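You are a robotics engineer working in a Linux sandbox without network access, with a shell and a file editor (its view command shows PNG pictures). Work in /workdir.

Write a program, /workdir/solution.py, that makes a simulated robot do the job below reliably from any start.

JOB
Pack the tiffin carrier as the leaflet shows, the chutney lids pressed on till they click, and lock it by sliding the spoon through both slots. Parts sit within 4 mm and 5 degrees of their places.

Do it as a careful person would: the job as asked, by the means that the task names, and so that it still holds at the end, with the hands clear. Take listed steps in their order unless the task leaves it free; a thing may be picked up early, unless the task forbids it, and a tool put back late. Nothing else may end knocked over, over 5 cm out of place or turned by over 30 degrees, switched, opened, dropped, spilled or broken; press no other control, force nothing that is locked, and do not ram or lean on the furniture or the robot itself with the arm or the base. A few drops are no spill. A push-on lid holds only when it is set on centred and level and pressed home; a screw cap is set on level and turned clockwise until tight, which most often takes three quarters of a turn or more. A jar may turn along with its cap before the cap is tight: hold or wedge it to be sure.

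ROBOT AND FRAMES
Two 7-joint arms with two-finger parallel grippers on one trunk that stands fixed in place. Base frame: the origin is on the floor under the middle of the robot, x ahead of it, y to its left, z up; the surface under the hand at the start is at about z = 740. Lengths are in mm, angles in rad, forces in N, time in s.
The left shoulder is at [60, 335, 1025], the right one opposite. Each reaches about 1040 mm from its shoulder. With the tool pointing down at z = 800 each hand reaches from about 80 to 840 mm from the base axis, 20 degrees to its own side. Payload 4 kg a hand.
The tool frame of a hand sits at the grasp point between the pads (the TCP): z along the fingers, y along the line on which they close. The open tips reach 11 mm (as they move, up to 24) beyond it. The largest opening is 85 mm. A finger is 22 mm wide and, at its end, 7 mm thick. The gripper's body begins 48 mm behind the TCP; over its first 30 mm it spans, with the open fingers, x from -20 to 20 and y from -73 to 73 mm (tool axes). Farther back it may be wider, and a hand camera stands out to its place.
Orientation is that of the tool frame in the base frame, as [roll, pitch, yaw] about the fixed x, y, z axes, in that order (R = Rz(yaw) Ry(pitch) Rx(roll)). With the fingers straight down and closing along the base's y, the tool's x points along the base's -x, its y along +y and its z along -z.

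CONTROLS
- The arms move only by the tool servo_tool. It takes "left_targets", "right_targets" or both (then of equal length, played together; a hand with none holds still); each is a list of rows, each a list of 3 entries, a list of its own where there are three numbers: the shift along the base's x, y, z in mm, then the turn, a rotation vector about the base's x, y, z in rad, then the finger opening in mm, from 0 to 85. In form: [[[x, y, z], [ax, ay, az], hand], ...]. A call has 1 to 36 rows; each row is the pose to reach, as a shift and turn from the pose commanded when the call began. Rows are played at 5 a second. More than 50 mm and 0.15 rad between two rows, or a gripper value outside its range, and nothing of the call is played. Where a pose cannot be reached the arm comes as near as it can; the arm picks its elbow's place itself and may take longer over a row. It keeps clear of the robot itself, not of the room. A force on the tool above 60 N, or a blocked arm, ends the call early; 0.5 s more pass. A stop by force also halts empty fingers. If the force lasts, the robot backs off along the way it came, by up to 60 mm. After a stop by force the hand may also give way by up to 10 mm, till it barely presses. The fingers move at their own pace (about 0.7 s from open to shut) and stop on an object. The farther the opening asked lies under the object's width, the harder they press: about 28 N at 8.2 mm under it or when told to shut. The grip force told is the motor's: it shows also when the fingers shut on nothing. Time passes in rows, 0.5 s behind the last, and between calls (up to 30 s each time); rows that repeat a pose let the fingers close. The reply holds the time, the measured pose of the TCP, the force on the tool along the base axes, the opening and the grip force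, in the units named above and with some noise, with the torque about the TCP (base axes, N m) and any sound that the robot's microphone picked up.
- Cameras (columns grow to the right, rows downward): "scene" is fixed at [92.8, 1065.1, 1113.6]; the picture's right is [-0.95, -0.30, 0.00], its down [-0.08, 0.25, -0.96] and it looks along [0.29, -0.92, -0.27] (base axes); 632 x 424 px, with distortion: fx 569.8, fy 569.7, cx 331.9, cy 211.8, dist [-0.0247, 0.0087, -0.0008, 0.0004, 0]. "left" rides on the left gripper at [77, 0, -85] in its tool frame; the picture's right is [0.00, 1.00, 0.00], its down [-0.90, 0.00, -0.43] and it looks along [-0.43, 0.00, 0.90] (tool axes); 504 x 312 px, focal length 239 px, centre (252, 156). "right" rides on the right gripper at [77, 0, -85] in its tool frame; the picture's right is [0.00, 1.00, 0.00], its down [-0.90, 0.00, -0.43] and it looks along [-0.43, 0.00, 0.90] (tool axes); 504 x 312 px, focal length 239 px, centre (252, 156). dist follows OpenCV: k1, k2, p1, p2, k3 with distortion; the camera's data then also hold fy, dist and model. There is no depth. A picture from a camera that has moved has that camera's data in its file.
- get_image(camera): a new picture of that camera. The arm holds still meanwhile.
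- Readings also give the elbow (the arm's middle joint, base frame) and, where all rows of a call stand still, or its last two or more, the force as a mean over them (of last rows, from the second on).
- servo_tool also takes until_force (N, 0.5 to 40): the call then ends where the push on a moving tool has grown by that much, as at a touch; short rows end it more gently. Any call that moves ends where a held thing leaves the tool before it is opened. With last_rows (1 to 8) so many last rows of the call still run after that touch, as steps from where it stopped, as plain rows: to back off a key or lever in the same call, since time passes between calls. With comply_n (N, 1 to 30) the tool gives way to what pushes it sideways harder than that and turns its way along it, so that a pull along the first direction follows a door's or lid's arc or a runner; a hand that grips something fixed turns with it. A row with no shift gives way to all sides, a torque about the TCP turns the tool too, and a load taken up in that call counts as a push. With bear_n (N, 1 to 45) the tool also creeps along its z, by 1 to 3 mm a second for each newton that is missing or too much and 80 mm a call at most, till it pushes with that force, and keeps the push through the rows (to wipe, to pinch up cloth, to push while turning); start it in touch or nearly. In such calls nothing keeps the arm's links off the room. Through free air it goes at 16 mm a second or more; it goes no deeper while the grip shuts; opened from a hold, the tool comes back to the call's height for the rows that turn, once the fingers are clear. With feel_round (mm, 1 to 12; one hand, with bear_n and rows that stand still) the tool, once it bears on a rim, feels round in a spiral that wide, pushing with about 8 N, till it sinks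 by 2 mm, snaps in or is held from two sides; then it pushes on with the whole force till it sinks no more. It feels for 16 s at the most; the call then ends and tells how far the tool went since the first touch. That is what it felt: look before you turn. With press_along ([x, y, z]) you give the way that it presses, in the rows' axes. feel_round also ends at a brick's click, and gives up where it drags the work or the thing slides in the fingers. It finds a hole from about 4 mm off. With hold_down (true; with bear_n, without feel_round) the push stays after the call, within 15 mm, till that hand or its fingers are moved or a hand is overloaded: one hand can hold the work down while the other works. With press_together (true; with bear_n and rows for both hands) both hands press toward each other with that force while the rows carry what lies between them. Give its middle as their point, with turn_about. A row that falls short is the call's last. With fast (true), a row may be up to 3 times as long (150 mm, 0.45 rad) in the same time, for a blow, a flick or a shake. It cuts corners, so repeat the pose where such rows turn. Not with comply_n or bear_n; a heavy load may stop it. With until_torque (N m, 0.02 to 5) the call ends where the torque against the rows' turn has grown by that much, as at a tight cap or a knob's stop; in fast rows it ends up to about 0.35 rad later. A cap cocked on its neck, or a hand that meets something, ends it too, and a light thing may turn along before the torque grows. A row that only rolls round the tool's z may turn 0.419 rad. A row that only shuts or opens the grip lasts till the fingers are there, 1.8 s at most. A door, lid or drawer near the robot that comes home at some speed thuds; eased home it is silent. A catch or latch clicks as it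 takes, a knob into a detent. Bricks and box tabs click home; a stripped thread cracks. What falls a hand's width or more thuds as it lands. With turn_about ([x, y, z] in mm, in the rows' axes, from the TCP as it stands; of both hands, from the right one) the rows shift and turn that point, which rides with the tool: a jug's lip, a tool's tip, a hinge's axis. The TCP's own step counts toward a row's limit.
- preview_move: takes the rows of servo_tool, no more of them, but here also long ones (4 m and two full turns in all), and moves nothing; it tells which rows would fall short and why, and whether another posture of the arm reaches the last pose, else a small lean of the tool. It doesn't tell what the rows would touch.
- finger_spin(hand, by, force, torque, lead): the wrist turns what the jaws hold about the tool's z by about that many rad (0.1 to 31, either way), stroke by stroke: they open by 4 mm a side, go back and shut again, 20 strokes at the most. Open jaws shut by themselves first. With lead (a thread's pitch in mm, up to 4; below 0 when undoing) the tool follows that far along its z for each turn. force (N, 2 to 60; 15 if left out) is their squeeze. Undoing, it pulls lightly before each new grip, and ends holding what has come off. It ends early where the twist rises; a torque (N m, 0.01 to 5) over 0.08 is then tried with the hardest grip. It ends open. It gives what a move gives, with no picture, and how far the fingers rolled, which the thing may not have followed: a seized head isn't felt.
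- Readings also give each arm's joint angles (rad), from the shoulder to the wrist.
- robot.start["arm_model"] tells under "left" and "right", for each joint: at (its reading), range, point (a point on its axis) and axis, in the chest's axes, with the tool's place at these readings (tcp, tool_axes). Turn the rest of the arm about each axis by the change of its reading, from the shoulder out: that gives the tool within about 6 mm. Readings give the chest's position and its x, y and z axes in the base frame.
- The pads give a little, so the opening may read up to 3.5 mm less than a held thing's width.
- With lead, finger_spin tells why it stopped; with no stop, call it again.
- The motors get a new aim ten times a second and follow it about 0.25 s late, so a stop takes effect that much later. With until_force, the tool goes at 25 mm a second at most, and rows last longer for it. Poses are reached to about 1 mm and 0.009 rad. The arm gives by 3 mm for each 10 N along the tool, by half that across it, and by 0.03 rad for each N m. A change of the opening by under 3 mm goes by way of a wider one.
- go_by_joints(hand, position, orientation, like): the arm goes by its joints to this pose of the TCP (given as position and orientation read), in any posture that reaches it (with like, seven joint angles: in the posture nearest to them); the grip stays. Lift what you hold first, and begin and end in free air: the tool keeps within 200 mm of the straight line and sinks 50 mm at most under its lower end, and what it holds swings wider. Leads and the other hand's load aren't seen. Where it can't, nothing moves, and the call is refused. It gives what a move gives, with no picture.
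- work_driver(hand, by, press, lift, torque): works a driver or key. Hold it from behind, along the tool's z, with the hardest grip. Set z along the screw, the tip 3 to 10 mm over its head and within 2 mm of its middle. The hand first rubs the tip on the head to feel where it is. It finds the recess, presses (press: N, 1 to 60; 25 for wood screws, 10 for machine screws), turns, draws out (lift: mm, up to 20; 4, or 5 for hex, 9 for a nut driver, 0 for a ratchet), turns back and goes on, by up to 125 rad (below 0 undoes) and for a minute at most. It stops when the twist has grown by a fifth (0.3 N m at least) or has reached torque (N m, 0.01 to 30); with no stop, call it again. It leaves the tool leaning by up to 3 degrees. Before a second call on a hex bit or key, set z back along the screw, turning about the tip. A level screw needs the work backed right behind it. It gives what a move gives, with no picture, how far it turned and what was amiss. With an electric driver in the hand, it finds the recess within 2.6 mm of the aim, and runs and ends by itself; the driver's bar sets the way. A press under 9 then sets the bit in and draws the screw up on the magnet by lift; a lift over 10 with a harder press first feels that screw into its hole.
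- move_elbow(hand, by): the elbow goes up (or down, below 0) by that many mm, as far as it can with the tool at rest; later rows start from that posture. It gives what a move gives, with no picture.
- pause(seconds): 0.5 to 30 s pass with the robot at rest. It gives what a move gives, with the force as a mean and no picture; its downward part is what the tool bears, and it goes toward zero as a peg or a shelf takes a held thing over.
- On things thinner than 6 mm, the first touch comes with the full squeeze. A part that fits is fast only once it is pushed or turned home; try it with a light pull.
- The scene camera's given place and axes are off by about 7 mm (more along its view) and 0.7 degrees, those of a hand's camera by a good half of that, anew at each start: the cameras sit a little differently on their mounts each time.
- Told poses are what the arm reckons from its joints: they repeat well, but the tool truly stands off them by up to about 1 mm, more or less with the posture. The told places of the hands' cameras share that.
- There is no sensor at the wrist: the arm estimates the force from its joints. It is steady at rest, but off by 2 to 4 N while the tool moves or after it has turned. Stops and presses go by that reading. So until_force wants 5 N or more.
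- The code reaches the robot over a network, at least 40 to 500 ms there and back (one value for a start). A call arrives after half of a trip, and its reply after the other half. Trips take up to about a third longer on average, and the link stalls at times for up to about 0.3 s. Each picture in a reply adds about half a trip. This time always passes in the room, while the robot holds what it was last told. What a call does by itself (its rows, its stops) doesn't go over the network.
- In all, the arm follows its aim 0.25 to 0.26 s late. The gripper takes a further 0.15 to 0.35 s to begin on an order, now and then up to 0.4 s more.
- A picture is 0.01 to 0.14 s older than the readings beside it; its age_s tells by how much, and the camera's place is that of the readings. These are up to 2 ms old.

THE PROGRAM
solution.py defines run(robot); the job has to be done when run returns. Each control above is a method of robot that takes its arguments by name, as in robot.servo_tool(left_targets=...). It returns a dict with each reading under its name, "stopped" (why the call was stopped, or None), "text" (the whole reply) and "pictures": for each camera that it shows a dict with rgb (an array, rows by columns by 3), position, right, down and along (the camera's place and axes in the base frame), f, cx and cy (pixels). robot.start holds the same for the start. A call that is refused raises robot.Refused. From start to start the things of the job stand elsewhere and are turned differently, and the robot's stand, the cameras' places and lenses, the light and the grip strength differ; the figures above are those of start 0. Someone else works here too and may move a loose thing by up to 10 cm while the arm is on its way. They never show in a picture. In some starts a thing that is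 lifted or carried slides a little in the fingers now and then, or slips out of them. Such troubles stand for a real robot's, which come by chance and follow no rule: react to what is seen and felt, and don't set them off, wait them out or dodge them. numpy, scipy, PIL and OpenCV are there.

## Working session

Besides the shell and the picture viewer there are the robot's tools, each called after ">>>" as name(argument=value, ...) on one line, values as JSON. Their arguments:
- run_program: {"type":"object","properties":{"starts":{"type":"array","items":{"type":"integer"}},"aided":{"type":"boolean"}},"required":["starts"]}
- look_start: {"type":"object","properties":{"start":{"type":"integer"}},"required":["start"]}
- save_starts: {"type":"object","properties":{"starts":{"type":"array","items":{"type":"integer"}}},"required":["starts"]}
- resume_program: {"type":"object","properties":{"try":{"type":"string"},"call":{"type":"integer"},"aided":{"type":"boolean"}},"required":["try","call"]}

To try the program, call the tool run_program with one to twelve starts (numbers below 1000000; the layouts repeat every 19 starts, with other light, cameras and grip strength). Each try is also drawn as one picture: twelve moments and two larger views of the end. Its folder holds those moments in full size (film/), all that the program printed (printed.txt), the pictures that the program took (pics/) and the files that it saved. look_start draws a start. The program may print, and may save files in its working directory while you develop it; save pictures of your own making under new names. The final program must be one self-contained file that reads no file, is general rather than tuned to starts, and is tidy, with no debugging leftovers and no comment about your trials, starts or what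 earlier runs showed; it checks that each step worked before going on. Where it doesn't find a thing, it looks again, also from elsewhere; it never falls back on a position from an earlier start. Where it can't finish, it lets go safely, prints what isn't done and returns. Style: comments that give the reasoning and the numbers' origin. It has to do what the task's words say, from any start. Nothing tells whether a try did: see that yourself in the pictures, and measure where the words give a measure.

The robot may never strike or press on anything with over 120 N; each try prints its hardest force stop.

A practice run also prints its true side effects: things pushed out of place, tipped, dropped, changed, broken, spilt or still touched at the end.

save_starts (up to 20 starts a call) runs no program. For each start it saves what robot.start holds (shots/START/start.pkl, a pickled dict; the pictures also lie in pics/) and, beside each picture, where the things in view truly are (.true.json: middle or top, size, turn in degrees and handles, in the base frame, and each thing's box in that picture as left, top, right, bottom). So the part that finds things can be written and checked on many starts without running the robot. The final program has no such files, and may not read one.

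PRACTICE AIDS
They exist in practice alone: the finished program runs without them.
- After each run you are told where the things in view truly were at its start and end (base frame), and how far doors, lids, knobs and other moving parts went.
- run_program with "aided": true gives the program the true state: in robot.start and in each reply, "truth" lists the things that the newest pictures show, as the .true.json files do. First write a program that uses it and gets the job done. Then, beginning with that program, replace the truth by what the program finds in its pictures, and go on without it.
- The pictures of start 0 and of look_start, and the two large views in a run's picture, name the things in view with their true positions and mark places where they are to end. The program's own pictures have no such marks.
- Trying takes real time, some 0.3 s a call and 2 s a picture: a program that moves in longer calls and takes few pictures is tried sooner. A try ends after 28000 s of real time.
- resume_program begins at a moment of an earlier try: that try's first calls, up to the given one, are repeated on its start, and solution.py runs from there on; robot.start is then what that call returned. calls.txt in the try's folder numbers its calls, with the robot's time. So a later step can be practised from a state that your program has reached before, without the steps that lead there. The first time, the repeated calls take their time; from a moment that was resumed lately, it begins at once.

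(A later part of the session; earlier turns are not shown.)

```bash
cd /workdir; cat src/h_parts.py; cat dev/hooks.py
```

```text
# ---------------------------------------------------------------- the parts and how to hold them

ROUND = np.inf
FINGER_FLOOR = DIVIDER_TOP + 1  # how deep the fingers may go in a tin with dividers
Grip = namedtuple("Grip", "cost hand width")  # `hand` is the tool's pose in the part's axes


def corner_drop(pitch, aside):
    """How far a leaning pad's lowest corner lies below a point on its lower edge."""
    return abs(np.sin(pitch)) * (11 - np.sign(pitch) * aside)


def lean_cost(pitch, roll):
    return (pitch / (18 * DEG)) ** 2 + (roll / (7 * DEG)) ** 2


def pinch(point, width, bite, yaw, pitch=0.0, roll=0.0, cost=0.0, aside=None):
    """A grip on a point with the pads' lowest corner `bite` below it. The point lies `aside`
    of the pads' middle; if they lean, then toward that corner."""
    if aside is None:
        aside = np.clip(15 * pitch, -6, 6)
    depth = (bite - corner_drop(pitch, aside)) / np.cos(pitch)
    hand = hand_pose(point, yaw, pitch, roll) @ Pose([-aside, 0, depth - tip_reach(width)])
    return Grip(cost + lean_cost(pitch, roll), hand, width)


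def angles(limit, step):
    return np.arange(-limit, limit + 1, step) * DEG


def tin_grips():
    """By the wall, a quarter turn from the lugs, so that the hand clears the uprights."""
    wall = (TIN_RADIUS + TIN_BORE) / 2
    return [pinch((0, y, TIN_HEIGHT - 12), TIN_RADIUS - TIN_BORE, 16, yaw, pitch, cost=10 * abs(pitch), aside=0)
            for y in (-wall, wall) for yaw in (0, np.pi) for pitch in angles(20, 10)]


def lump_pinch(skin, edge, yaw, pitch, roll, aside, cost):
    """A grip on a pakoda with the pads' lower edges, which pass its middle `edge` above its foot."""
    hand = hand_pose(edge * Z, yaw, pitch, roll)
    x, y, z = (hand.inv @ skin).T
    y = y[(abs(x + aside) < 11) & (z < 0)]
    return pinch(hand @ ((y.min() + y.max()) / 2 * Y), round(np.ptp(y)), corner_drop(pitch, aside),
                 yaw, pitch, roll, cost, aside)


def pakoda_grips():
    """As high as will hold, since the dividers stop the fingers and it drops the rest of the way;
    above 11 mm the dome is squeezed out. Inside the tin's wall the fingers only fit across its
    short side, or nearly; the other grips are for setting it aside."""
    skews = [(skew, 7.5, (-4, 0, 4)) for skew in angles(15, 5)]
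    skews += [(skew * DEG, 15, [0]) for skew in (-75, -60, -45, -30, 30, 45, 60, 75, 90)]
    skin = pakoda_surface(8)
    return [lump_pinch(skin, edge, side + skew, pitch, 0, aside,
                       min(3, (skew / (8 * DEG)) ** 2) + (aside / 5) ** 2 + 12 * (edge > 8))
            for side in (0, np.pi) for edge in (10.5, 7.5, 5.5) for skew, step, asides in skews
            for pitch in angles(45, step) for aside in asides if aside * pitch >= 0]


def egg_grips(bite):
    """End to end, or nearly: beside an egg the tin has no room for a finger."""
    return [pinch((0, 0, 0), 2 * np.hypot(20.5 * np.sin(skew), 27 * np.cos(skew)), bite, side + skew, pitch, roll,
                  (skew / (20 * DEG)) ** 2)
            for side in (-np.pi / 2, np.pi / 2) for skew in angles(80, 10) for pitch in angles(24, 8)
            for roll in angles(10, 5) if abs(skew) < 45 * DEG or not roll]


def spoon_grips():
    """Close to the bowl, so that the tip gets through both slots before the fingers meet the
    upright. There a rest leaves room only for a corner of the pads. The shallow grip is for
    a spoon that lies flat."""
    ways = [(67.5, 8, 30, 0), (67.5, 7, 25, 5), (67.5, 6, 20, 10), (67.5, 4.8, 15, 20), (54, 3, 0, 40)]
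    return [pinch(x * X, 2 * BAR_HALF_WIDTH, bite, yaw, side * lean * DEG,
                  aside=side * 11 * np.sign(lean), cost=cost + 4 * yaw)
            for x, bite, lean, cost in ways for yaw, side in ((0, -1), (np.pi, 1))]


def round_grips(radius, z, bite, most_pitch):
    return [pinch(z * Z, 2 * radius, bite, 0, pitch, cost=8 * abs(pitch)) for pitch in angles(most_pitch, 8)]


class Part:
    """One loose thing: its looks, its shape, the ways to hold it and where it was last seen.

    `turns` is the number of yaws in which it looks the same.
    `squeeze` is the force to hold it with; `nudges` are the ways to shift it within a tin.
    """

    def __init__(self, name, surface, turns, grips=(), model=None, tint=None, squeeze=30.0, nudges=()):
        self.name, self.surface, self.turns, self.squeeze = name, surface, turns, squeeze
        self.model, self.tint = model or silhouette(surface), TINTS.get(tint)
        self.grips, self.nudges = (sorted(ways, key=lambda grip: grip.cost) for ways in (grips, nudges or grips))
        self.spins = [Pose.flat((0, 0, 0), yaw) for yaw in (angles(180, 15)[1:] if turns == ROUND else [0])]
        self.radius = apart(surface, 0).max()
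        self.bottom, self.top = surface[:, 2].min(), surface[:, 2].max()
        self.least_score = 0.4 if tint else 0.15
        self.finger_floor = 0.0  # of a tin: how deep the fingers may go in it
        self.failed_grips = []
        self.pose = None

    def shown_in(self, views, pose):
        """Those of the views that would show most of it at this pose, prepared for its tint."""
        views = [view for view in views if view.sees(pose @ self.surface[::7]).mean() > 0.3]
        return [view.tinted(self.tint) for view in views] if self.tint else views

    def sight(self, views, guess, span, sweep, rise=0.2):
        """Search within `span` and `sweep` of a guess, then refine. Returns pose and score."""
        views = self.shown_in(views, guess)
        if not views:
            return guess, 0.0
        step = 2.0
        sweep = min(sweep, np.pi / self.turns)
        yaws = np.linspace(-sweep, sweep, 1 + 2 * int(np.ceil(sweep * self.radius / (1.6 * step))))
        pose = search_edges(views, self.model, guess, span, step, yaws)[0]
        return self.refine(views, pose, [4, 4, rise, 0.001, 0.001, 0.001 if self.turns == ROUND else 0.1])

    def refine(self, views, guess, slack, pivot=0 * Z):
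        pose = fit_edges(views, self.model, guess, slack, pivot=pivot)
        return pose, search_edges(views, self.model, pose, 0, 1.0, blur=1.0)[1]

    def sight_leaning(self, view, pose, score):
        """A steel part that was dropped may lean on something. Improve on a level sighting, if so."""
        leaning = pose
        for _ in range(2):
            leaning, better = self.refine([view], leaning, [3, 3, 8, 0.15, 0.15, 0.03])
        if better > score + 0.03 and leaning.tilt > 3 * DEG and leaning.p[2] > pose.p[2] + 1:
            return leaning, better
        return pose, score

    def colouring(self, view, pose):
        """How much of its tint shows where it would be at this pose, from 0 to 1."""
        inside = view.covered(pose @ self.surface) & view.clear > 0
        return view.tinted(self.tint).rgb[inside, 0].sum() / 120 / max(1, inside.sum())

    def sight_held(self, view, guess):
        """Like `sight`, between the fingers, where it may have slid down. They shade a coloured
        part, so its plain edges count too."""
        views = [view, view.tinted(self.tint)] if self.tint else [view]
        if self.model is spoon_model:  # too thin for its size to tell its height
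            return self.refine(views, guess, [0.05, 0.5, 0.05, 1e-4, 1e-4, 0.02])
        rises = range(-27, 1 if self.tint else 9)  # steel that stood on a tray's rim sits higher
        slid = max((search_edges(views, self.model, guess + rise * Z, 0, 1) for rise in rises), key=score_of)[0]
        if not self.tint:  # the pads hold it in place, but it may swing about them
            return self.refine(views, slid, [0.2, 0.05, 3, 0.01, 0.05, 0.05], slid.inv @ view.tool.p)
        # A small part's size tells its distance poorly, so height and place are not both left free.
        return max(self.refine(views, slid, [0.05, 0.05, 3, 0.001, 0.001, 0.001]),
                   self.refine(views, guess, [3, 3, 0.05, 0.001, 0.001, 0.001]), key=score_of)


def make_frame():
    heights = np.arange(6, UPRIGHT_TOP + 1, 4.0)
    halves = np.interp(heights, [197, UPRIGHT_TOP], [UPRIGHT_HALF, 4])
    uprights = [(x, half * share, z) for z, half in zip(heights, halves)
                for share in (0, 0.5, 1) for x in (UPRIGHT_IN, UPRIGHT_OUT)]
    surface = np.concatenate([np.unique(mirrored([uprights], X, Y), axis=0), lathe((FRAME_RADIUS, 8))])
    return Part("frame", surface, 2, model=frame_model)


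def make_tin(colour):
    wall = lathe(*[(TIN_BORE, z) for z in (26, 36, 46, TIN_HEIGHT)],
                 *[(TIN_RADIUS, z) for z in (0, 14, 28, 42, TIN_HEIGHT)])
    tin = Part(colour + " tin", np.concatenate([wall, lug_edges(LUG_TOP)[::2, 0]]), 2, tin_grips(), tin_model(colour))
    tin.finger_floor = FINGER_FLOOR if DIVIDERS[colour] else 0.0
    return tin


def make_cover():
    surface = np.concatenate([lathe((TIN_RADIUS, 0), (TIN_RADIUS, COVER_TOP), (KNOB_RADIUS, KNOB_TOP)),
                              lug_edges(COVER_TOP)[::2, 0]])
    grips = [pinch(15 * Z, 2 * KNOB_RADIUS, 6, yaw, pitch) for yaw in angles(180, 30)[1:] for pitch in angles(16, 8)]
    return Part("tiffin lid", surface, 2, grips, cover_model)


def make_pakoda():
    """Food gets half the squeeze that steel does, so as not to crush it."""
    return Part("pakoda", pakoda_surface(2), 1, pakoda_grips(), silhouette(PAKODA_LUMPS), "pakoda", 13)


def pakoda_bounce(held):
    """How a pakoda moves as it lands. Pinched by its two widest lumps it hangs askew and rolls
    off to the side; fingers that lean toward its front miss those lumps."""
    side, yaw = (np.interp(held.R[2, 0], [0.1, 0.3], ends) for ends in ([3.1, 0.6], [2.5 * DEG, -1 * DEG]))
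    return Pose.flat((0.3, side, 0), yaw)


def make_toppled(pakoda, axes, swing):
    """A stand-in for a toppled pakoda, in level axes at its middle whose x points to its top.
    Its grips are for tipping that x up by `swing`."""
    surface = axes.inv @ pakoda.pose @ pakoda.surface
    grips = [pinch(0 * Z, round(np.ptp(surface @ level(np.pi / 2 + skew))), bite, yaw + skew, pitch, aside=0,
                   cost=lean_cost(pitch + side * swing, skew * np.sin(swing)) + 12 - bite)
             for yaw, side in ((0, 1), (np.pi, -1)) for skew in angles(90, 15) for pitch in angles(55, 10)
             for bite in (4.5, 8, 10, 12) if bite > corner_drop(pitch, 0) + 2 * np.cos(pitch)]
    lump = Part("pakoda", surface, 1, grips, tint="pakoda", squeeze=pakoda.squeeze)
    lump.pose = axes
    return lump


def make_egg():
    return Part("egg", egg_surface(), 1, egg_grips(6), tint="egg", squeeze=14, nudges=egg_grips(2))


def make_pot(colour):
    surface = lathe((20.5, 0), (22.1, 2.5), (22.2, 12), (22.3, 22), (POT_RADIUS, POT_HEIGHT))
    return Part(colour + " pot", surface, ROUND, round_grips(POT_RADIUS, 23, 8, 24), tint=colour, squeeze=18)


def make_cap(colour):
    surface = lathe((CAP_RADIUS, 0), (CAP_RADIUS, 5), (CAP_RADIUS, CAP_HEIGHT))
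    return Part(colour + " pot lid", surface, ROUND, round_grips(CAP_RADIUS, 6, 4.5, 16), tint=colour)


def make_spoon():
    surface = np.concatenate([spoon_model(100 * Z)[:, 0], lathe((8, -BOWL_DEPTH)) + BOWL_X * X])
    return Part("spoon", surface, 1, spoon_grips(), spoon_model)




# ---- development hooks (not part of the final program)
import pickle as _pk, sys as _sys, time as _time, traceback as _tb
np.set_printoptions(precision=1, suppress=True, linewidth=200)
_S=dict(n=0,truth=[],t=0,calls=0,t0=_time.time());_logf=open('log.txt','w')
def _log(*a):
    _logf.write(f"{_S['t']:.0f}s c{_S['calls']} "+' '.join(str(x) for x in a)+'\n');_logf.flush()
_print=print
def print(*a): _log('PRINT',*a);_print(*a)
def _who(k=2,n=2): return '_'.join(_sys._getframe(j).f_code.co_name for j in range(k+n-1,k-1,-1)).replace('<','').replace('>','')
class _Robot:
    def __init__(s,r): s.r=r;s.start=r.start;s.Refused=r.Refused
    def __getattr__(s,n):
        def f(**k):
            rep=getattr(s.r,n)(**k);_S['calls']+=1;_S['t']=rep.get('time_s',_S['t']);_S['rep']=rep
            if n=='move_elbow': _log('ELBOW',np.array(rep[k['hand']+'_joint angles']))
            if n=='get_image': _S['truth']=rep.get('truth') or []
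            if rep.get('stopped'): _log('STOP',rep['stopped'][:200])
            for key in rep:
                if 'sound' in key or 'hear' in key or 'micro' in key: _log('SOUND',key,rep[key])
            if 'bear_n' in k or _S['calls']==1: _log('TEXT',list(rep.keys()) if _S['calls']==1 else '',' | '.join(l for l in rep['text'].split('\n') if not any(w in l for w in ('joint ang','elbow','chest','orientation')))[:900])
            return rep
        return f
_look0=Arm.look
def _look(self):
    v=_look0(self);rep=_S['rep']
    name=f"v{_S['n']:03d}_{self.side[0]}_{_who()}";_S['n']+=1
    _pk.dump(dict(rep['pictures'][self.side],w=self.opening,mp=self.mount.p,mR=self.mount.R,side=self.side,truth=rep.get('truth'),q=self.joints,t=_S['t'],state=_state()),open(name+'.pkl','wb'))
    v.name=name;_log('look',name,self.pose.p,_ypr(self.pose),'w',self.opening,'q3',self.joints[2].round(1))
    return v
Arm.look=_look
def _ypr(h): return (Rotation.from_matrix(h.R@FINGERS_DOWN.T).as_euler('ZYX')*[1,-1,1]/DEG).round().astype(int)
_NM={'frame':'frame','red tin':'red-b','yellow tin':'yellow-b','green tin':'green-b','tiffin lid':'tiffin lid','spoon':'spoon','pakoda':'pakoda','egg':'egg','red pot':'tomato','green pot':'mint','green pot lid':'green pot lid','red pot lid':'red pot lid'}
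def _vs_truth(part,pose):
    T=[t for t in _S['truth'] if _NM.get(part.name,'?') in t['name']]
    if not T: return ''
    t=min(T,key=lambda t:apart(pose.p,t['centre']));c=pose@(Z*t['size'][2]/2*(part.name not in('spoon','egg')))
    return f"err {c-t['centre']} yaw {wrap(pose.yaw/DEG-t['yaw'],360/min(part.turns,1000)):.1f} ttilt {t['tilt']} dip {pose.dip/DEG:.1f}"
_sight0=Part.sight
def _sight(self,views,guess,*a,**k):
    pose,score=_sight0(self,views,guess,*a,**k)
    if len(views)<=2 and (_who(2,1) not in('take_stock','sighting') or score<.45):
        d=guess.inv@pose
        _log('  sight',self.name,f'{score:.2f}',pose.p,f'yaw {pose.yaw/DEG:.1f} tilt {pose.tilt/DEG:.1f} moved',pose.p-guess.p,turn_vector(d.R)/DEG,_vs_truth(self,pose))
    return pose,score
Part.sight=_sight
_held0=Part.sight_held
def _held(self,view,guess):
    pose,score=_held0(self,view,guess)
    _log('  held',self.name,f'{score:.2f} moved',pose.p-guess.p,_vs_truth(self,pose))
    return pose,score
Part.sight_held=_held
def _rel(berths,*_):
    B=_S['P'].bench;T=_S['truth'];top=[t for t in T if _NM[B.top.name] in t['name']]
    if not top: return
    F=facing(Pose.flat(top[0]['centre'],top[0]['yaw']*DEG),B.top.pose.yaw);out=[]
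    for b in berths:
        Q=[t for t in T if _NM[b.parts[0].name] in t['name'] and apart((F@b.place).p,t['centre'])<20]
        if Q:
            m,q=min((((F@q).inv@Pose.flat(Q[0]['centre'],Q[0]['yaw']*DEG),q) for q in [b.place]),key=lambda m:abs(m[0].yaw))
            e=(B.top.pose@q).inv@b.part.pose if b.part else Pose()
            out.append(f"({m.p[0]:.1f},{m.p[1]:.1f} {m.yaw/DEG:.0f}d t{Q[0]['tilt']}|{e.p[0]:.1f},{e.p[1]:.1f} {e.yaw/DEG:.0f})")
    _log('REL',B.top.name,top[0]['centre'],top[0]['yaw'],top[0]['tilt'],*out)
def _wrapm(cls,name,after):
    f0=getattr(cls,name)
    def f(self,*a,**k):
        r=f0(self,*a,**k);after(self,r,*a);return r
    setattr(cls,name,f)
_wrapm(Arm,'feel_to',lambda s,r,*a:_log('  feel_to left',round(r,1),s.pose.p-a[0].p,'z',s.pose.p[2].round(1),'F',s.reply[s.side+'_wrist_force']))
_wrapm(Arm,'set_grip',lambda s,r,*a:a[0]<85 and (s.squeeze>1 or _who(3,1)!='close_on') and _log('  grip',round(float(a[0]),1),'->',s.opening,s.reply[s.side+'_gripper_force'],'F',s.reply[s.side+'_wrist_force']))
_wrapm(Bench,'note_stack',lambda s,r,*a:_log('  frame',_vs_truth(s.frame,s.frame.pose)))
_wrapm(Packer,'take_stock',lambda s,r,*a:_who(3,1)!='measure' and _rel(*a))
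_wrapm(Packer,'measure',lambda s,r,bs:(_log('MEASURED',*[np.median(b.misses,0)*[1,1,1/DEG] for b in bs]),_rel(bs)))
_wrapm(Part,'colouring',lambda s,r,*a:r<.7 and _log('  colouring',s.name,round(r,2)))
_nudge0=Hands.nudge
Hands.nudge=lambda s,*a:(_log('NUDGED',a[0].name,a[1].goal.p-a[0].pose.p,round(wrap(a[1].goal.yaw-a[0].pose.yaw)/DEG,1),_ypr(a[1].take),round(a[1].cost,1)),_nudge0(s,*a))
_wrapm(Hands,'inspect',lambda s,r,*a:_log('INSPECTED',a[0].name,_vs_truth(a[0],a[0].pose)))
_wrapm(Hands,'stand_up',lambda s,r,*a:_log('STOOD'))
_wrapm(Hands,'drag',lambda s,r,*a:_log('DRAGGED',a[1].p-a[0].p,_ypr(a[0])))
_right0=plan_righting
def plan_righting(*a):
    t=_time.time();l,p=_right0(*a);_log('RIGHT tilt',round(np.arccos(a[2].pose.R[2,2])/DEG),p.arm and p.arm.side,round(p.cost,1),p.take and (_ypr(l.pose@p.take),_ypr(p.goal@p.take),p.goal.p,round(p.goal.dip/DEG)),round(_time.time()-t));return l,p
def _watched(s,r,*a):
    p=s.arm.pose@s.arm.held;T={t['name']:(t['centre'],t['yaw'],t['tilt']) for t in _S['truth'] if 'spoon' in t['name'] or 'frame' in t['name']}
    _log('WATCH moved',round(r,1),'aim',s.aim.p,'tip',(s.frame.inv@p)@(SPOON_TIP*X),'dip',round(p.dip/DEG,2),'held',s.arm.held.inv.p,round(s.arm.held.inv.dip/DEG,2),*T.values())
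_wrapm(Threader,'watch',_watched)
_plan0=plan_move
def plan_move(*a):
    t=_time.time();p,d=_plan0(*a);_log('PLAN',a[1].name,p.arm and p.arm.side,'direct' if d else 'RELAY',round(p.cost,1),p.take and _ypr(p.take),'goal',p.goal and p.goal.p,p.take and p.take.p,'room',round(room_to_take(a[0],a[1],p),1),f'{_time.time()-t:.1f}s real {_time.time()-_S["t0"]:.0f}');return p,d
def _parts(B): return [B.frame,*B.tins.values(),B.cover,B.spoon,*B.pakodas,*B.eggs,*B.pots.values(),*B.caps.values()]
def _state():
    P=_S['P'];B=P.bench;A=_parts(B);pr=lambda p:(p.p,p.R) if p else None
    return dict(strength=[a.strength for a in P.hands.arms],poses=[pr(p.pose) for p in A],packed=[A.index(p) for p in B.packed],top=A.index(B.top),trays={k:pr(v) for k,v in B.trays.items()},fixed=B.fixed.astype(np.float32),
        arms=[(pr(a.mount),a.bias.copy(),a.grip,A.index(a.load) if a.load else None,pr(a.held)) for a in P.hands.arms],arm=P.hands.arms.index(P.hands.arm),calls=_S['calls'])
def _restore(P,d):
    B=P.bench;A=_parts(B);po=lambda q:Pose(*q) if q else None
    for p,q in zip(A,d['poses']): p.pose=po(q)
    for a,q in zip(P.hands.arms,d['strength']): a.strength=q
    B.packed=[A[k] for k in d['packed']];B.loose=[p for p in A if p not in B.packed];B.top=A[d['top']];B.trays={k:po(v) for k,v in d['trays'].items()};B.fixed=d['fixed'].astype(float)
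    for a,(m,b,g,l,h) in zip(P.hands.arms,d['arms']): a.mount,a.bias,a.grip,a.load,a.held=po(m),b,g,(None if l is None else A[l]),po(h)
    P.hands.arm=P.hands.arms[d['arm']]
_init0=Packer.__init__
def _init(self,robot): _S['P']=self;_init0(self,robot)
Packer.__init__=_init
_run0=run
def run(robot):
    try: _main(_Robot(robot))
    except Exception: _log(_tb.format_exc());_print(_tb.format_exc()[-300:])
    _print('sim',_S['t'],'real',round(_time.time()-_S['t0']),'pics',_S['n'])
_main=_run0
```

```bash
cd /workdir; for s in 7 89 71 4; do echo "=== $s"; grep -nE "REL red|PRINT|STOP (the|a held|held)|left the" runs/021_start$s/log.txt | grep -v yellow | head -24 | sed 's/red tin \[[^]]*\]//' | cut -c1-250; done
```

```text
=== 7
48:202s c95 REL  -90.0 0
73:254s c127 REL  -90.0 0 (0.4,-0.8 1d t0|0.0,-0.3 1)
85:298s c147 STOP stopped in row 17 (right hand): the held thing left the tool; the commanded pose is now the measured one
87:298s c147 PRINT the pakoda slipped out of the fingers
103:369s c181 REL  -90.0 0 (0.4,-0.8 1d t0|-0.4,-0.1 1) (-5.7,-2.7 8d t108|-6.3,1.0 -151)
134:434s c217 REL  -90.0 0 (0.4,-0.8 0d t0|0.1,-0.3 1) (-5.7,-2.7 8d t108|-4.8,-0.9 -151) (-0.5,-0.3 2d t0|-0.8,0.5 1)
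167:500s c253 REL  -90.0 0 (0.4,-0.8 0d t0|-0.5,-0.4 1) (-5.7,-2.7 8d t108|-5.7,0.5 -151) (-0.5,-0.3 2d t0|-0.9,0.5 1) (0.4,0.8 7d t0|-0.0,1.0 1)
212:616s c311 REL  -90.0 0 (0.4,-0.8 0d t0|-0.4,-0.3 1) (-5.7,-2.7 8d t108|-6.3,0.8 -151) (-0.5,-0.3 2d t0|-1.0,0.5 1) (0.4,0.8 7d t0|-0.0,1.6 1) (1.0,-1.0 -3d t0|0.5,-0.8 -2)
260:729s c366 REL  -90.0 0 (0.4,-0.8 0d t0|-0.2,-0.3 1) (-5.7,-2.7 8d t108|-6.3,1.2 -151) (-0.5,-0.3 2d t0|-1.6,0.8 1) (0.4,0.8 7d t0|0.0,1.6 1) (1.0,-1.0 -3d t0|0.8,-1.0 -2) (2.0,0.0 -2d t0|2.0,0.2 -2)
276:735s c371 REL  -90.0 0 (0.4,-0.8 0d t0|-0.0,-0.2 1) (-5.7,-2.7 8d t108|-4.6,-0.0 -151) (-0.5,-0.3 2d t0|-0.6,0.4 1) (0.4,0.8 7d t0|-0.1,1.2 1) (1.0,-1.0 -3d t0|1.0,-0.5 -2) (2.0,0.0 -2d t0|1.8,-0.2 -2)
292:744s c377 REL  -90.0 0 (0.4,-0.8 0d t0|-0.1,-0.3 -4) (-5.7,-2.7 8d t108|-4.8,0.7 -152) (-0.5,-0.3 2d t0|-1.0,0.1 2) (0.4,0.8 7d t0|-0.1,1.2 3) (1.0,-1.0 -3d t0|1.0,-0.5 -3) (2.0,0.0 -2d t0|1.6,-0.1 -7)
308:752s c383 REL  -90.0 0 (0.4,-0.8 0d t0|-0.0,-0.3 -3) (-5.7,-2.7 8d t108|-4.4,0.6 -151) (-0.5,-0.3 2d t0|-0.8,0.6 2) (0.4,0.8 7d t0|0.4,1.1 5) (1.0,-1.0 -3d t0|1.0,-0.5 -4) (2.0,0.0 -2d t0|1.8,-0.3 -7)
324:761s c389 REL  -90.0 0 (0.4,-0.8 0d t0|-0.1,-0.2 -2) (-5.7,-2.7 8d t108|-4.2,0.7 -151) (-0.5,-0.3 2d t0|-0.6,0.6 3) (0.4,0.8 7d t0|0.2,1.5 7) (1.0,-1.0 -3d t0|1.0,-0.5 -3) (2.0,0.0 -2d t0|1.7,-0.2 -6)
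326:761s c389 REL  -90.0 0 (0.4,-0.8 0d t0|-0.2,-0.2 -1) (-5.7,-2.7 8d t108|-4.5,0.4 -150) (-0.5,-0.3 2d t0|-0.9,0.1 4) (0.4,0.8 7d t0|0.2,1.1 6) (1.0,-1.0 -3d t0|0.3,-0.4 -4) (2.0,0.0 -2d t0|1.6,-0.1 -5)
371:911s c465 REL  -90.0 0 (0.4,-0.8 0d t0|-0.2,-0.3 -1) (-0.3,-1.9 25d t108|-0.3,0.7 -127) (-0.5,-0.3 2d t0|-0.8,0.5 4) (1.9,-1.8 3d t0|1.4,-0.7 -3) (0.0,0.0 -1d t0|0.3,0.5 2) (1.0,-1.0 -1d t0|0.6,-0.4 2)
387:920s c471 REL  -90.0 0 (0.4,-0.8 0d t0|0.0,-0.2 -1) (-0.3,-1.9 25d t108|0.1,1.1 -133) (-0.5,-0.3 2d t0|-0.8,0.2 3) (1.9,-1.8 3d t0|1.5,-0.8 -0) (0.0,0.0 -1d t0|0.4,0.3 -3) (1.0,-1.0 -1d t0|0.4,-0.6 -5)
403:929s c477 REL  -90.0 0 (0.4,-0.8 0d t0|0.3,-0.2 -1) (-0.3,-1.9 25d t108|0.3,0.7 -133) (-0.5,-0.3 2d t0|-1.0,0.3 3) (1.9,-1.8 3d t0|1.6,-0.9 0) (0.0,0.0 -1d t0|0.5,0.4 -2) (1.0,-1.0 -1d t0|0.4,-0.7 -4)
419:938s c483 REL  -90.0 0 (0.4,-0.8 0d t0|-0.2,-0.3 -1) (-0.3,-1.9 25d t108|0.1,0.8 -133) (-0.5,-0.3 2d t0|-0.7,0.4 4) (1.9,-1.8 3d t0|1.6,-0.8 1) (0.0,0.0 -1d t0|0.4,0.6 -2) (1.0,-1.0 -1d t0|0.6,-0.6 -4)
421:938s c483 REL  -90.0 0 (0.4,-0.8 0d t0|-0.2,-0.2 -0) (-0.3,-1.9 25d t108|0.1,0.5 -134) (-0.5,-0.3 2d t0|-0.9,0.1 4) (1.9,-1.8 3d t0|1.6,-0.9 1) (0.0,0.0 -1d t0|-0.3,0.5 -2) (1.0,-1.0 -1d t0|0.4,-0.8 -3)
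444:990s c511 REL  -90.0 0 (0.4,-0.8 0d t0|-0.1,-0.3 -0) (0.7,-3.7 24d t108|0.1,0.5 -111) (-0.5,-0.3 2d t0|-0.6,0.5 4) (1.9,-1.8 3d t0|1.6,-0.8 1) (0.0,0.0 -1d t0|0.4,0.5 -2) (1.0,-1.0 -1d t0|0.8,-0.6 -3)
460:999s c517 REL  -90.0 0 (0.4,-0.8 0d t0|0.1,-0.1 -0) (0.7,-3.7 24d t108|0.1,0.8 -111) (-0.5,-0.3 2d t0|-0.8,0.2 3) (1.9,-1.8 3d t0|1.6,-0.7 1) (0.0,0.0 -1d t0|0.4,0.6 -2) (1.0,-1.0 -1d t0|0.4,-0.5 -4)
476:1008s c523 REL  -90.0 0 (0.4,-0.8 0d t0|0.2,-0.4 -0) (0.7,-3.7 24d t108|0.3,0.4 -112) (-0.5,-0.3 2d t0|-1.2,0.3 3) (1.9,-1.8 3d t0|1.7,-1.0 1) (0.0,0.0 -1d t0|0.4,0.4 -2) (1.0,-1.0 -1d t0|0.4,-0.7 -4)
492:1017s c529 REL  -90.0 0 (0.4,-0.8 0d t0|-0.3,-0.4 0) (0.7,-3.7 24d t108|0.7,0.1 -111) (-0.5,-0.3 2d t0|-0.8,0.3 3) (1.9,-1.8 3d t0|1.7,-0.8 1) (0.0,0.0 -1d t0|0.5,0.6 -1) (1.0,-1.0 -1d t0|0.6,-0.8 -4)
494:1017s c529 REL  -90.0 0 (0.4,-0.8 0d t0|-0.2,-0.2 -0) (0.7,-3.7 24d t108|0.1,0.3 -110) (-0.5,-0.3 2d t0|-0.8,0.1 4) (1.9,-1.8 3d t0|1.8,-0.9 1) (0.0,0.0 -1d t0|-0.3,0.5 -2) (1.0,-1.0 -1d t0|0.4,-0.8 -3)
=== 89
47:228s c94 REL  -91.0 0
57:258s c108 PRINT the pakoda slipped out of the fingers
58:261s c110 STOP stopped in row 1 (left hand): the held thing left the tool; the commanded pose is now the measured one
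69:338s c141 REL  -91.0 0
97:419s c178 REL  -91.0 0 (0.9,0.8 0d t0|0.9,0.5 1)
126:495s c212 REL  -91.0 0 (0.4,-0.1 -1d t0|0.9,0.4 1) (0.0,0.2 -0d t0|0.1,0.2 1)
141:548s c235 STOP stopped in row 8 (right hand): the held thing left the tool; the commanded pose is now the measured one
142:548s c235 PRINT the pakoda slipped out of the fingers
159:638s c269 REL  -91.0 0 (0.4,-0.1 -1d t0|0.6,0.8 1) (0.0,0.2 -0d t0|-0.6,0.1 1) (-14.1,-3.5 -10d t69|-11.4,-1.6 160)
202:770s c323 REL  -91.0 0 (0.4,-0.1 -1d t0|0.8,0.7 1) (0.0,0.2 -0d t0|-0.1,0.5 1) (-14.1,-3.5 -10d t69|-11.4,-3.1 160) (-1.7,-0.8 -1d t0|-2.0,0.3 1)
237:852s c360 REL  -91.0 0 (0.4,-0.1 -1d t0|0.7,1.4 1) (0.0,0.2 -0d t0|-0.4,0.3 1) (-14.1,-3.5 -10d t69|-12.4,-3.2 160) (-2.2,0.0 -1d t0|-2.3,1.2 1) (3.0,0.8 2d t0|3.2,-0.1 -2)
272:924s c394 REL  -91.0 0 (0.4,-0.1 -1d t0|0.5,0.8 1) (0.0,0.2 -0d t0|-0.7,0.2 1) (-14.1,-3.5 -10d t69|-11.1,-1.3 160) (-2.2,0.0 -1d t0|-2.2,0.8 1) (3.0,0.8 2d t0|2.3,0.7 -2) (2.0,-0.2 3d t0|1.6,0.9 -2)
287:933s c399 REL  -91.0 0 (0.4,-0.1 -1d t0|0.7,0.6 1) (0.0,0.2 -0d t0|0.2,0.3 1) (-14.1,-3.5 -10d t69|-11.6,-2.6 160) (-2.2,0.0 -1d t0|-2.1,0.4 1) (3.0,0.8 2d t0|3.0,0.9 -2) (2.0,-0.2 3d t0|1.5,0.8 -2)
302:944s c405 REL  -91.0 0 (0.4,-0.1 -1d t0|0.8,0.6 -5) (0.0,0.2 -0d t0|-0.1,0.2 -0) (-14.1,-3.5 -10d t69|-10.9,-2.6 155) (-2.2,0.0 -1d t0|-1.9,0.2 -4) (3.0,0.8 2d t0|2.7,0.8 2) (2.0,-0.2 3d t0|1.5,0.9 2)
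317:954s c411 REL  -91.0 0 (0.4,-0.1 -1d t0|0.8,0.5 -2) (0.0,0.2 -0d t0|-0.1,0.2 1) (-14.1,-3.5 -10d t69|-10.7,-3.4 158) (-2.2,0.0 -1d t0|-1.9,0.2 -3) (3.0,0.8 2d t0|2.5,0.8 2) (2.0,-0.2 3d t0|1.5,1.0 4)
333:965s c417 REL  -91.0 0 (0.4,-0.1 -1d t0|0.7,0.7 0) (0.0,0.2 -0d t0|-0.1,0.4 -0) (-14.1,-3.5 -10d t69|-11.4,-3.4 157) (-2.2,0.0 -1d t0|-2.0,0.5 -3) (3.0,0.8 2d t0|2.8,0.9 2) (2.0,-0.2 3d t0|1.5,0.8 3)
335:965s c417 REL  -91.0 0 (0.4,-0.1 -1d t0|0.4,0.5 -1) (0.0,0.2 -0d t0|-0.7,0.5 -0) (-14.1,-3.5 -10d t69|-11.0,-2.9 156) (-2.2,0.0 -1d t0|-2.0,0.2 -2) (3.0,0.8 2d t0|1.9,0.9 2) (2.0,-0.2 3d t0|1.3,1.0 3)
359:1033s c446 REL  -91.0 0 (0.4,-0.1 -1d t0|0.8,0.6 -1) (0.0,0.2 -0d t0|0.1,0.3 -0) (-7.0,-5.1 -45d t85|-4.9,-7.1 133) (-1.7,-0.8 -1d t0|-2.0,0.5 -2) (2.0,0.8 2d t0|3.0,0.8 2) (2.0,-0.2 3d t0|1.6,0.8 3)
374:1044s c452 REL  -91.0 0 (0.4,-0.1 -1d t0|0.9,0.6 -3) (0.0,0.2 -0d t0|-0.1,0.1 0) (-7.0,-5.1 -45d t85|-3.3,-6.2 139) (-1.7,-0.8 -1d t0|-1.8,0.2 -3) (2.0,0.8 2d t0|2.8,0.8 2) (2.0,-0.2 3d t0|1.7,0.8 2)
389:1055s c458 REL  -91.0 0 (0.4,-0.1 -1d t0|0.8,0.6 -2) (0.0,0.2 -0d t0|-0.2,0.2 0) (-7.0,-5.1 -45d t85|-3.9,-6.8 142) (-1.7,-0.8 -1d t0|-1.8,0.3 -2) (2.0,0.8 2d t0|2.7,0.8 2) (2.0,-0.2 3d t0|1.4,1.0 2)
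406:1067s c465 REL  -91.0 0 (0.4,-0.1 -1d t0|0.9,0.7 -2) (0.0,0.2 -0d t0|-0.2,0.3 0) (-7.0,-5.1 -45d t85|-4.3,-7.0 145) (-1.7,-0.8 -1d t0|-2.1,0.6 -2) (2.0,0.8 2d t0|3.0,0.9 2) (2.0,-0.2 3d t0|1.6,0.9 2)
408:1067s c465 REL  -91.0 0 (0.4,-0.1 -1d t0|0.4,0.5 -2) (0.0,0.2 -0d t0|-0.8,0.5 0) (-7.0,-5.1 -45d t85|-3.8,-7.0 146) (-1.7,-0.8 -1d t0|-2.0,0.2 -2) (2.0,0.8 2d t0|1.9,0.9 2) (2.0,-0.2 3d t0|1.3,1.0 2)
435:1111s c482 REL  -91.0 0 (0.4,-0.1 -1d t0|0.7,0.6 -2) (0.0,0.2 -0d t0|-0.0,0.4 0) (-6.1,-5.6 -49d t87|-5.2,-7.5 123) (-1.7,-0.8 -1d t0|-2.1,0.4 -2) (2.0,0.8 2d t0|2.9,0.9 2) (2.0,-0.2 3d t0|1.5,0.9 2)
450:1122s c488 REL  -91.0 0 (0.4,-0.1 -1d t0|1.0,0.6 -2) (0.0,0.2 -0d t0|-0.0,0.1 0) (-6.1,-5.6 -49d t87|-3.1,-6.7 137) (-1.7,-0.8 -1d t0|-1.9,0.4 -3) (2.0,0.8 2d t0|2.8,0.8 2) (2.0,-0.2 3d t0|1.6,0.8 2)
=== 71
46:202s c93 REL  -86.0 0
72:258s c126 REL  -86.0 0 (3.1,11.1 4d t47|3.7,8.1 1)
100:325s c160 REL  -86.0 0 (3.1,11.1 4d t47|3.1,8.7 1) (-0.5,-0.4 -0d t0|-0.8,-0.8 1)
109:360s c175 PRINT the pakoda is not where it was
124:436s c209 REL  -86.0 0 (3.1,11.1 4d t47|3.2,8.9 1) (-0.5,-0.4 -0d t0|-0.8,-0.8 1)
156:516s c248 REL  -86.0 0 (3.1,11.1 3d t47|4.0,9.0 1) (-0.1,-1.3 -0d t0|-0.9,-1.2 1) (0.3,-0.2 -6d t0|-0.6,0.8 1)
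167:554s c263 PRINT the pakoda slipped out of the fingers
168:556s c265 STOP stopped in row 1 (left hand): the held thing left the tool; the commanded pose is now the measured one
185:624s c297 REL  -86.0 0 (3.1,11.1 3d t47|3.3,8.9 1) (-0.1,-1.3 -0d t0|-0.9,-0.8 1) (0.3,-0.2 -6d t0|-0.9,1.2 1)
229:744s c353 REL  -86.0 0 (3.9,10.6 3d t47|3.5,10.6 1) (-1.0,-1.8 -0d t0|0.0,-0.9 1) (-0.6,0.3 -6d t0|-0.8,1.2 1) (1.3,0.5 1d t0|0.6,0.3 1)
276:862s c413 REL  -87.0 0 (3.2,10.5 3d t53|3.2,8.0 1) (-0.5,-1.9 -0d t0|-1.5,-1.2 1) (-0.3,-0.3 -6d t0|-1.0,1.7 1) (1.3,1.2 1d t0|1.7,1.2 1) (0.0,-0.3 -1d t0|-0.8,-0.9 -3)
323:965s c467 REL  -87.0 0 (3.2,10.5 3d t53|2.3,10.0 1) (-0.5,-1.9 -0d t0|-0.9,-0.9 1) (-0.3,-0.3 -6d t0|-0.9,1.3 1) (1.3,1.2 1d t0|0.9,0.7 1) (0.0,-0.3 -1d t0|0.3,-0.7 -3) (1.0,-0.3 -2d t0|-3.2,0.0 -2)
339:975s c472 REL  -87.0 0 (3.2,10.5 3d t53|4.6,8.7 1) (-0.5,-1.9 -0d t0|-0.6,-1.1 1) (-0.3,-0.3 -6d t0|-0.3,1.1 1) (1.3,1.2 1d t0|2.2,2.2 1) (0.0,-0.3 -1d t0|0.1,-0.6 -3) (1.0,-0.3 -2d t0|2.5,0.9 -2)
355:984s c478 REL  -87.0 0 (3.2,10.5 3d t53|3.0,6.8 -2) (-0.5,-1.9 -0d t0|-0.4,-0.9 0) (-0.3,-0.3 -6d t0|-0.3,0.9 -4) (1.3,1.2 1d t0|1.9,1.1 -1) (0.0,-0.3 -1d t0|0.2,-0.6 -1) (1.0,-0.3 -2d t0|2.2,-0.1 -3)
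371:994s c484 REL  -87.0 0 (3.2,10.5 3d t53|2.5,8.5 -2) (-0.5,-1.9 -0d t0|-0.5,-1.1 0) (-0.3,-0.3 -6d t0|-0.4,0.8 -4) (1.3,1.2 1d t0|1.4,0.7 -1) (0.0,-0.3 -1d t0|0.2,-0.5 -1) (1.0,-0.3 -2d t0|2.1,-0.0 -2)
387:1002s c490 REL  -87.0 0 (3.2,10.5 3d t53|3.9,9.7 -1) (-0.5,-1.9 -0d t0|-3.1,-2.4 -0) (-0.3,-0.3 -6d t0|-0.2,0.9 -4) (1.3,1.2 1d t0|1.4,1.2 -1) (0.0,-0.3 -1d t0|0.2,-0.5 -2) (1.0,-0.3 -2d t0|1.9,-0.1 -3)
389:1002s c490 REL  -87.0 0 (3.2,10.5 3d t53|3.4,8.8 0) (-0.5,-1.9 -0d t0|-1.1,-1.2 0) (-0.3,-0.3 -6d t0|-0.6,0.6 -3) (1.3,1.2 1d t0|1.1,1.0 -0) (0.0,-0.3 -1d t0|-0.2,-0.4 -2) (1.0,-0.3 -2d t0|1.0,0.1 -3)
412:1040s c508 REL  -87.0 0 (3.4,-3.9 4d t0|4.6,-3.5 0) (-0.5,-1.9 -0d t0|-0.6,-1.2 0) (-0.3,-0.3 -6d t0|-0.5,1.0 -3) (1.3,1.2 1d t0|0.5,0.3 -0) (-0.0,-1.3 -1d t0|0.1,-0.7 -2) (1.0,-0.3 -2d t0|1.4,0.2 -3)
428:1049s c514 REL  -87.0 0 (3.4,-3.9 4d t0|5.1,-3.3 2) (-0.5,-1.9 -0d t0|-0.4,-0.9 0) (-0.3,-0.3 -6d t0|-0.4,1.0 -4) (1.3,1.2 1d t0|1.7,1.4 -1) (-0.0,-1.3 -1d t0|0.1,-0.5 -2) (1.0,-0.3 -2d t0|-1.9,0.9 -3)
444:1058s c520 REL  -87.0 0 (3.4,-3.9 4d t0|3.8,-3.3 3) (-0.5,-1.9 -0d t0|-0.5,-1.0 0) (-0.3,-0.3 -6d t0|-0.5,1.0 -4) (1.3,1.2 1d t0|1.5,0.8 -1) (-0.0,-1.3 -1d t0|0.2,-0.5 -2) (1.0,-0.3 -2d t0|2.2,0.0 -3)
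460:1067s c526 REL  -87.0 0 (3.4,-3.9 4d t0|3.3,-3.7 4) (-0.5,-1.9 -0d t0|-0.6,-1.2 0) (-0.3,-0.3 -6d t0|-0.3,0.9 -4) (1.3,1.2 1d t0|1.3,0.9 -1) (-0.0,-1.3 -1d t0|-0.0,-0.6 -2) (1.0,-0.3 -2d t0|1.7,0.0 -4)
462:1067s c526 REL  -87.0 0 (3.4,-3.9 4d t0|3.3,-3.5 3) (-0.5,-1.9 -0d t0|-1.1,-1.2 0) (-0.3,-0.3 -6d t0|-0.6,0.5 -3) (1.3,1.2 1d t0|1.0,1.1 -1) (-0.0,-1.3 -1d t0|-0.2,-0.4 -2) (1.0,-0.3 -2d t0|0.9,0.0 -4)
485:1124s c553 REL  -87.0 0 (2.8,-1.1 4d t0|3.4,-0.2 3) (-0.5,-1.9 -0d t0|-0.6,-1.2 0) (-0.3,-0.3 -6d t0|-0.4,1.0 -3) (1.3,1.2 1d t0|1.6,0.9 -1) (0.0,-0.3 -1d t0|-0.1,-0.6 -2) (1.0,-0.3 -2d t0|-1.9,1.2 -4)
501:1133s c559 REL  -87.0 0 (2.8,-1.1 4d t0|3.8,0.0 4) (-0.5,-1.9 -0d t0|-0.4,-1.0 1) (-0.3,-0.3 -6d t0|-0.4,0.9 -4) (1.3,1.2 1d t0|1.9,1.6 -1) (0.0,-0.3 -1d t0|0.2,-0.5 -2) (1.0,-0.3 -2d t0|2.2,0.0 -4)
=== 4
47:204s c94 REL  -91.0 0
57:234s c110 STOP stopped in row 9 (left hand): the held thing left the tool; the commanded pose is now the measured one
58:234s c110 PRINT the pakoda slipped out of the fingers
75:298s c143 REL  -91.0 0
107:369s c177 REL  -91.0 0 (-0.1,-0.9 0d t0|0.2,-0.3 1)
152:488s c235 REL  -91.0 0 (-0.1,-0.9 0d t0|0.2,-0.5 1) (-0.5,1.1 -0d t0|0.0,0.6 1)
186:570s c272 REL  -91.0 0 (-0.1,-0.9 0d t0|0.1,0.1 1) (-0.5,1.1 -0d t0|-0.2,0.6 1) (1.3,-0.5 -0d t0|0.9,0.1 1)
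211:656s c312 STOP stopped in row 7 (left hand): the held thing left the tool; the commanded pose is now the measured one
212:656s c312 PRINT the pakoda slipped out of the fingers
229:731s c346 REL  -91.0 0 (-0.1,-0.9 0d t0|0.4,-0.1 1) (-0.5,1.1 -0d t0|-0.2,0.6 1) (1.3,-0.5 -0d t0|0.9,0.1 1)
241:778s c367 STOP stopped in row 8 (left hand): the held thing left the tool; the commanded pose is now the measured one
243:778s c367 PRINT the pakoda slipped out of the fingers
262:840s c398 REL  -91.0 0 (-0.1,-0.9 0d t0|0.4,-0.2 1) (-0.5,1.1 -0d t0|-0.1,0.7 1) (1.3,-0.5 -0d t0|0.8,0.2 1)
286:930s c437 PRINT the pakoda slipped out of the fingers
287:932s c439 STOP stopped in row 1 (left hand): the held thing left the tool; the commanded pose is now the measured one
307:1007s c471 REL  -91.0 0 (-0.1,-0.9 0d t0|0.2,-0.0 1) (-0.5,1.1 -0d t0|-0.1,0.6 1) (1.3,-0.5 -0d t0|0.7,0.2 1)
341:1084s c507 REL  -91.0 0 (-0.1,-0.9 0d t0|0.4,-0.3 1) (-0.5,1.1 -0d t0|-0.0,0.6 1) (1.3,-0.5 -0d t0|0.5,0.1 1) (0.6,5.2 -4d t0|0.2,6.0 1)
388:1196s c563 REL  -91.0 0 (-0.1,-0.9 1d t0|0.1,-0.0 1) (-1.3,0.5 -0d t0|-0.2,0.6 1) (0.4,-0.1 1d t0|1.1,0.0 1) (0.6,5.2 -4d t0|-0.3,6.3 1) (2.0,-1.2 -1d t0|2.3,-0.8 -2)
389:1196s c563 PRINT no pakoda is to be seen
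410:1275s c596 REL  -91.0 0 (-0.1,-0.9 1d t0|0.3,-0.3 1) (-1.3,0.5 -0d t0|-0.4,0.6 1) (0.4,-0.1 1d t0|0.7,0.2 1) (0.6,5.2 -4d t0|0.4,6.2 1) (2.0,-1.2 -1d t0|2.4,-0.9 -2)
476:1497s c693 REL  -86.0 0 (-0.0,1.2 1d t0|1.1,1.3 1) (-0.1,0.9 -0d t0|-0.7,1.3 1) (1.1,-0.8 -0d t0|0.7,0.1 1) (-0.9,5.0 -4d t0|0.0,6.0 1) (3.1,-0.2 -1d t0|3.3,-0.6 -2) (-1.0,-1.9 -50d t0|-1.9,-1.4 -3)
492:1503s c698 REL  -86.0 0 (-0.0,1.2 1d t0|1.2,1.3 1) (-0.1,0.9 -0d t0|-0.1,1.1 1) (1.1,-0.8 -0d t0|1.0,0.0 1) (-0.9,5.0 -4d t0|-0.3,5.8 1) (3.1,-0.2 -1d t0|2.9,-0.3 -2) (-1.0,-1.9 -50d t0|-1.9,-1.5 -3)
508:1512s c704 REL  -86.0 0 (-0.0,1.2 1d t0|1.2,1.3 -3) (-0.1,0.9 -0d t0|-0.2,1.1 -0) (1.1,-0.8 -0d t0|0.7,-0.2 -1) (-0.9,5.0 -4d t0|-0.1,5.6 -5) (3.1,-0.2 -1d t0|3.2,-0.4 -1) (-1.0,-1.9 -50d t0|-1.7,-2.0 2)
524:1522s c710 REL  -86.0 0 (-0.0,1.2 1d t0|1.3,1.2 -2) (-0.1,0.9 -0d t0|-0.1,1.2 0) (1.1,-0.8 -0d t0|1.0,-0.1 -0) (-0.9,5.0 -4d t0|-0.1,5.6 -4) (3.1,-0.2 -1d t0|2.8,-0.3 -2) (-1.0,-1.9 -50d t0|-1.7,-1.5 2)
```

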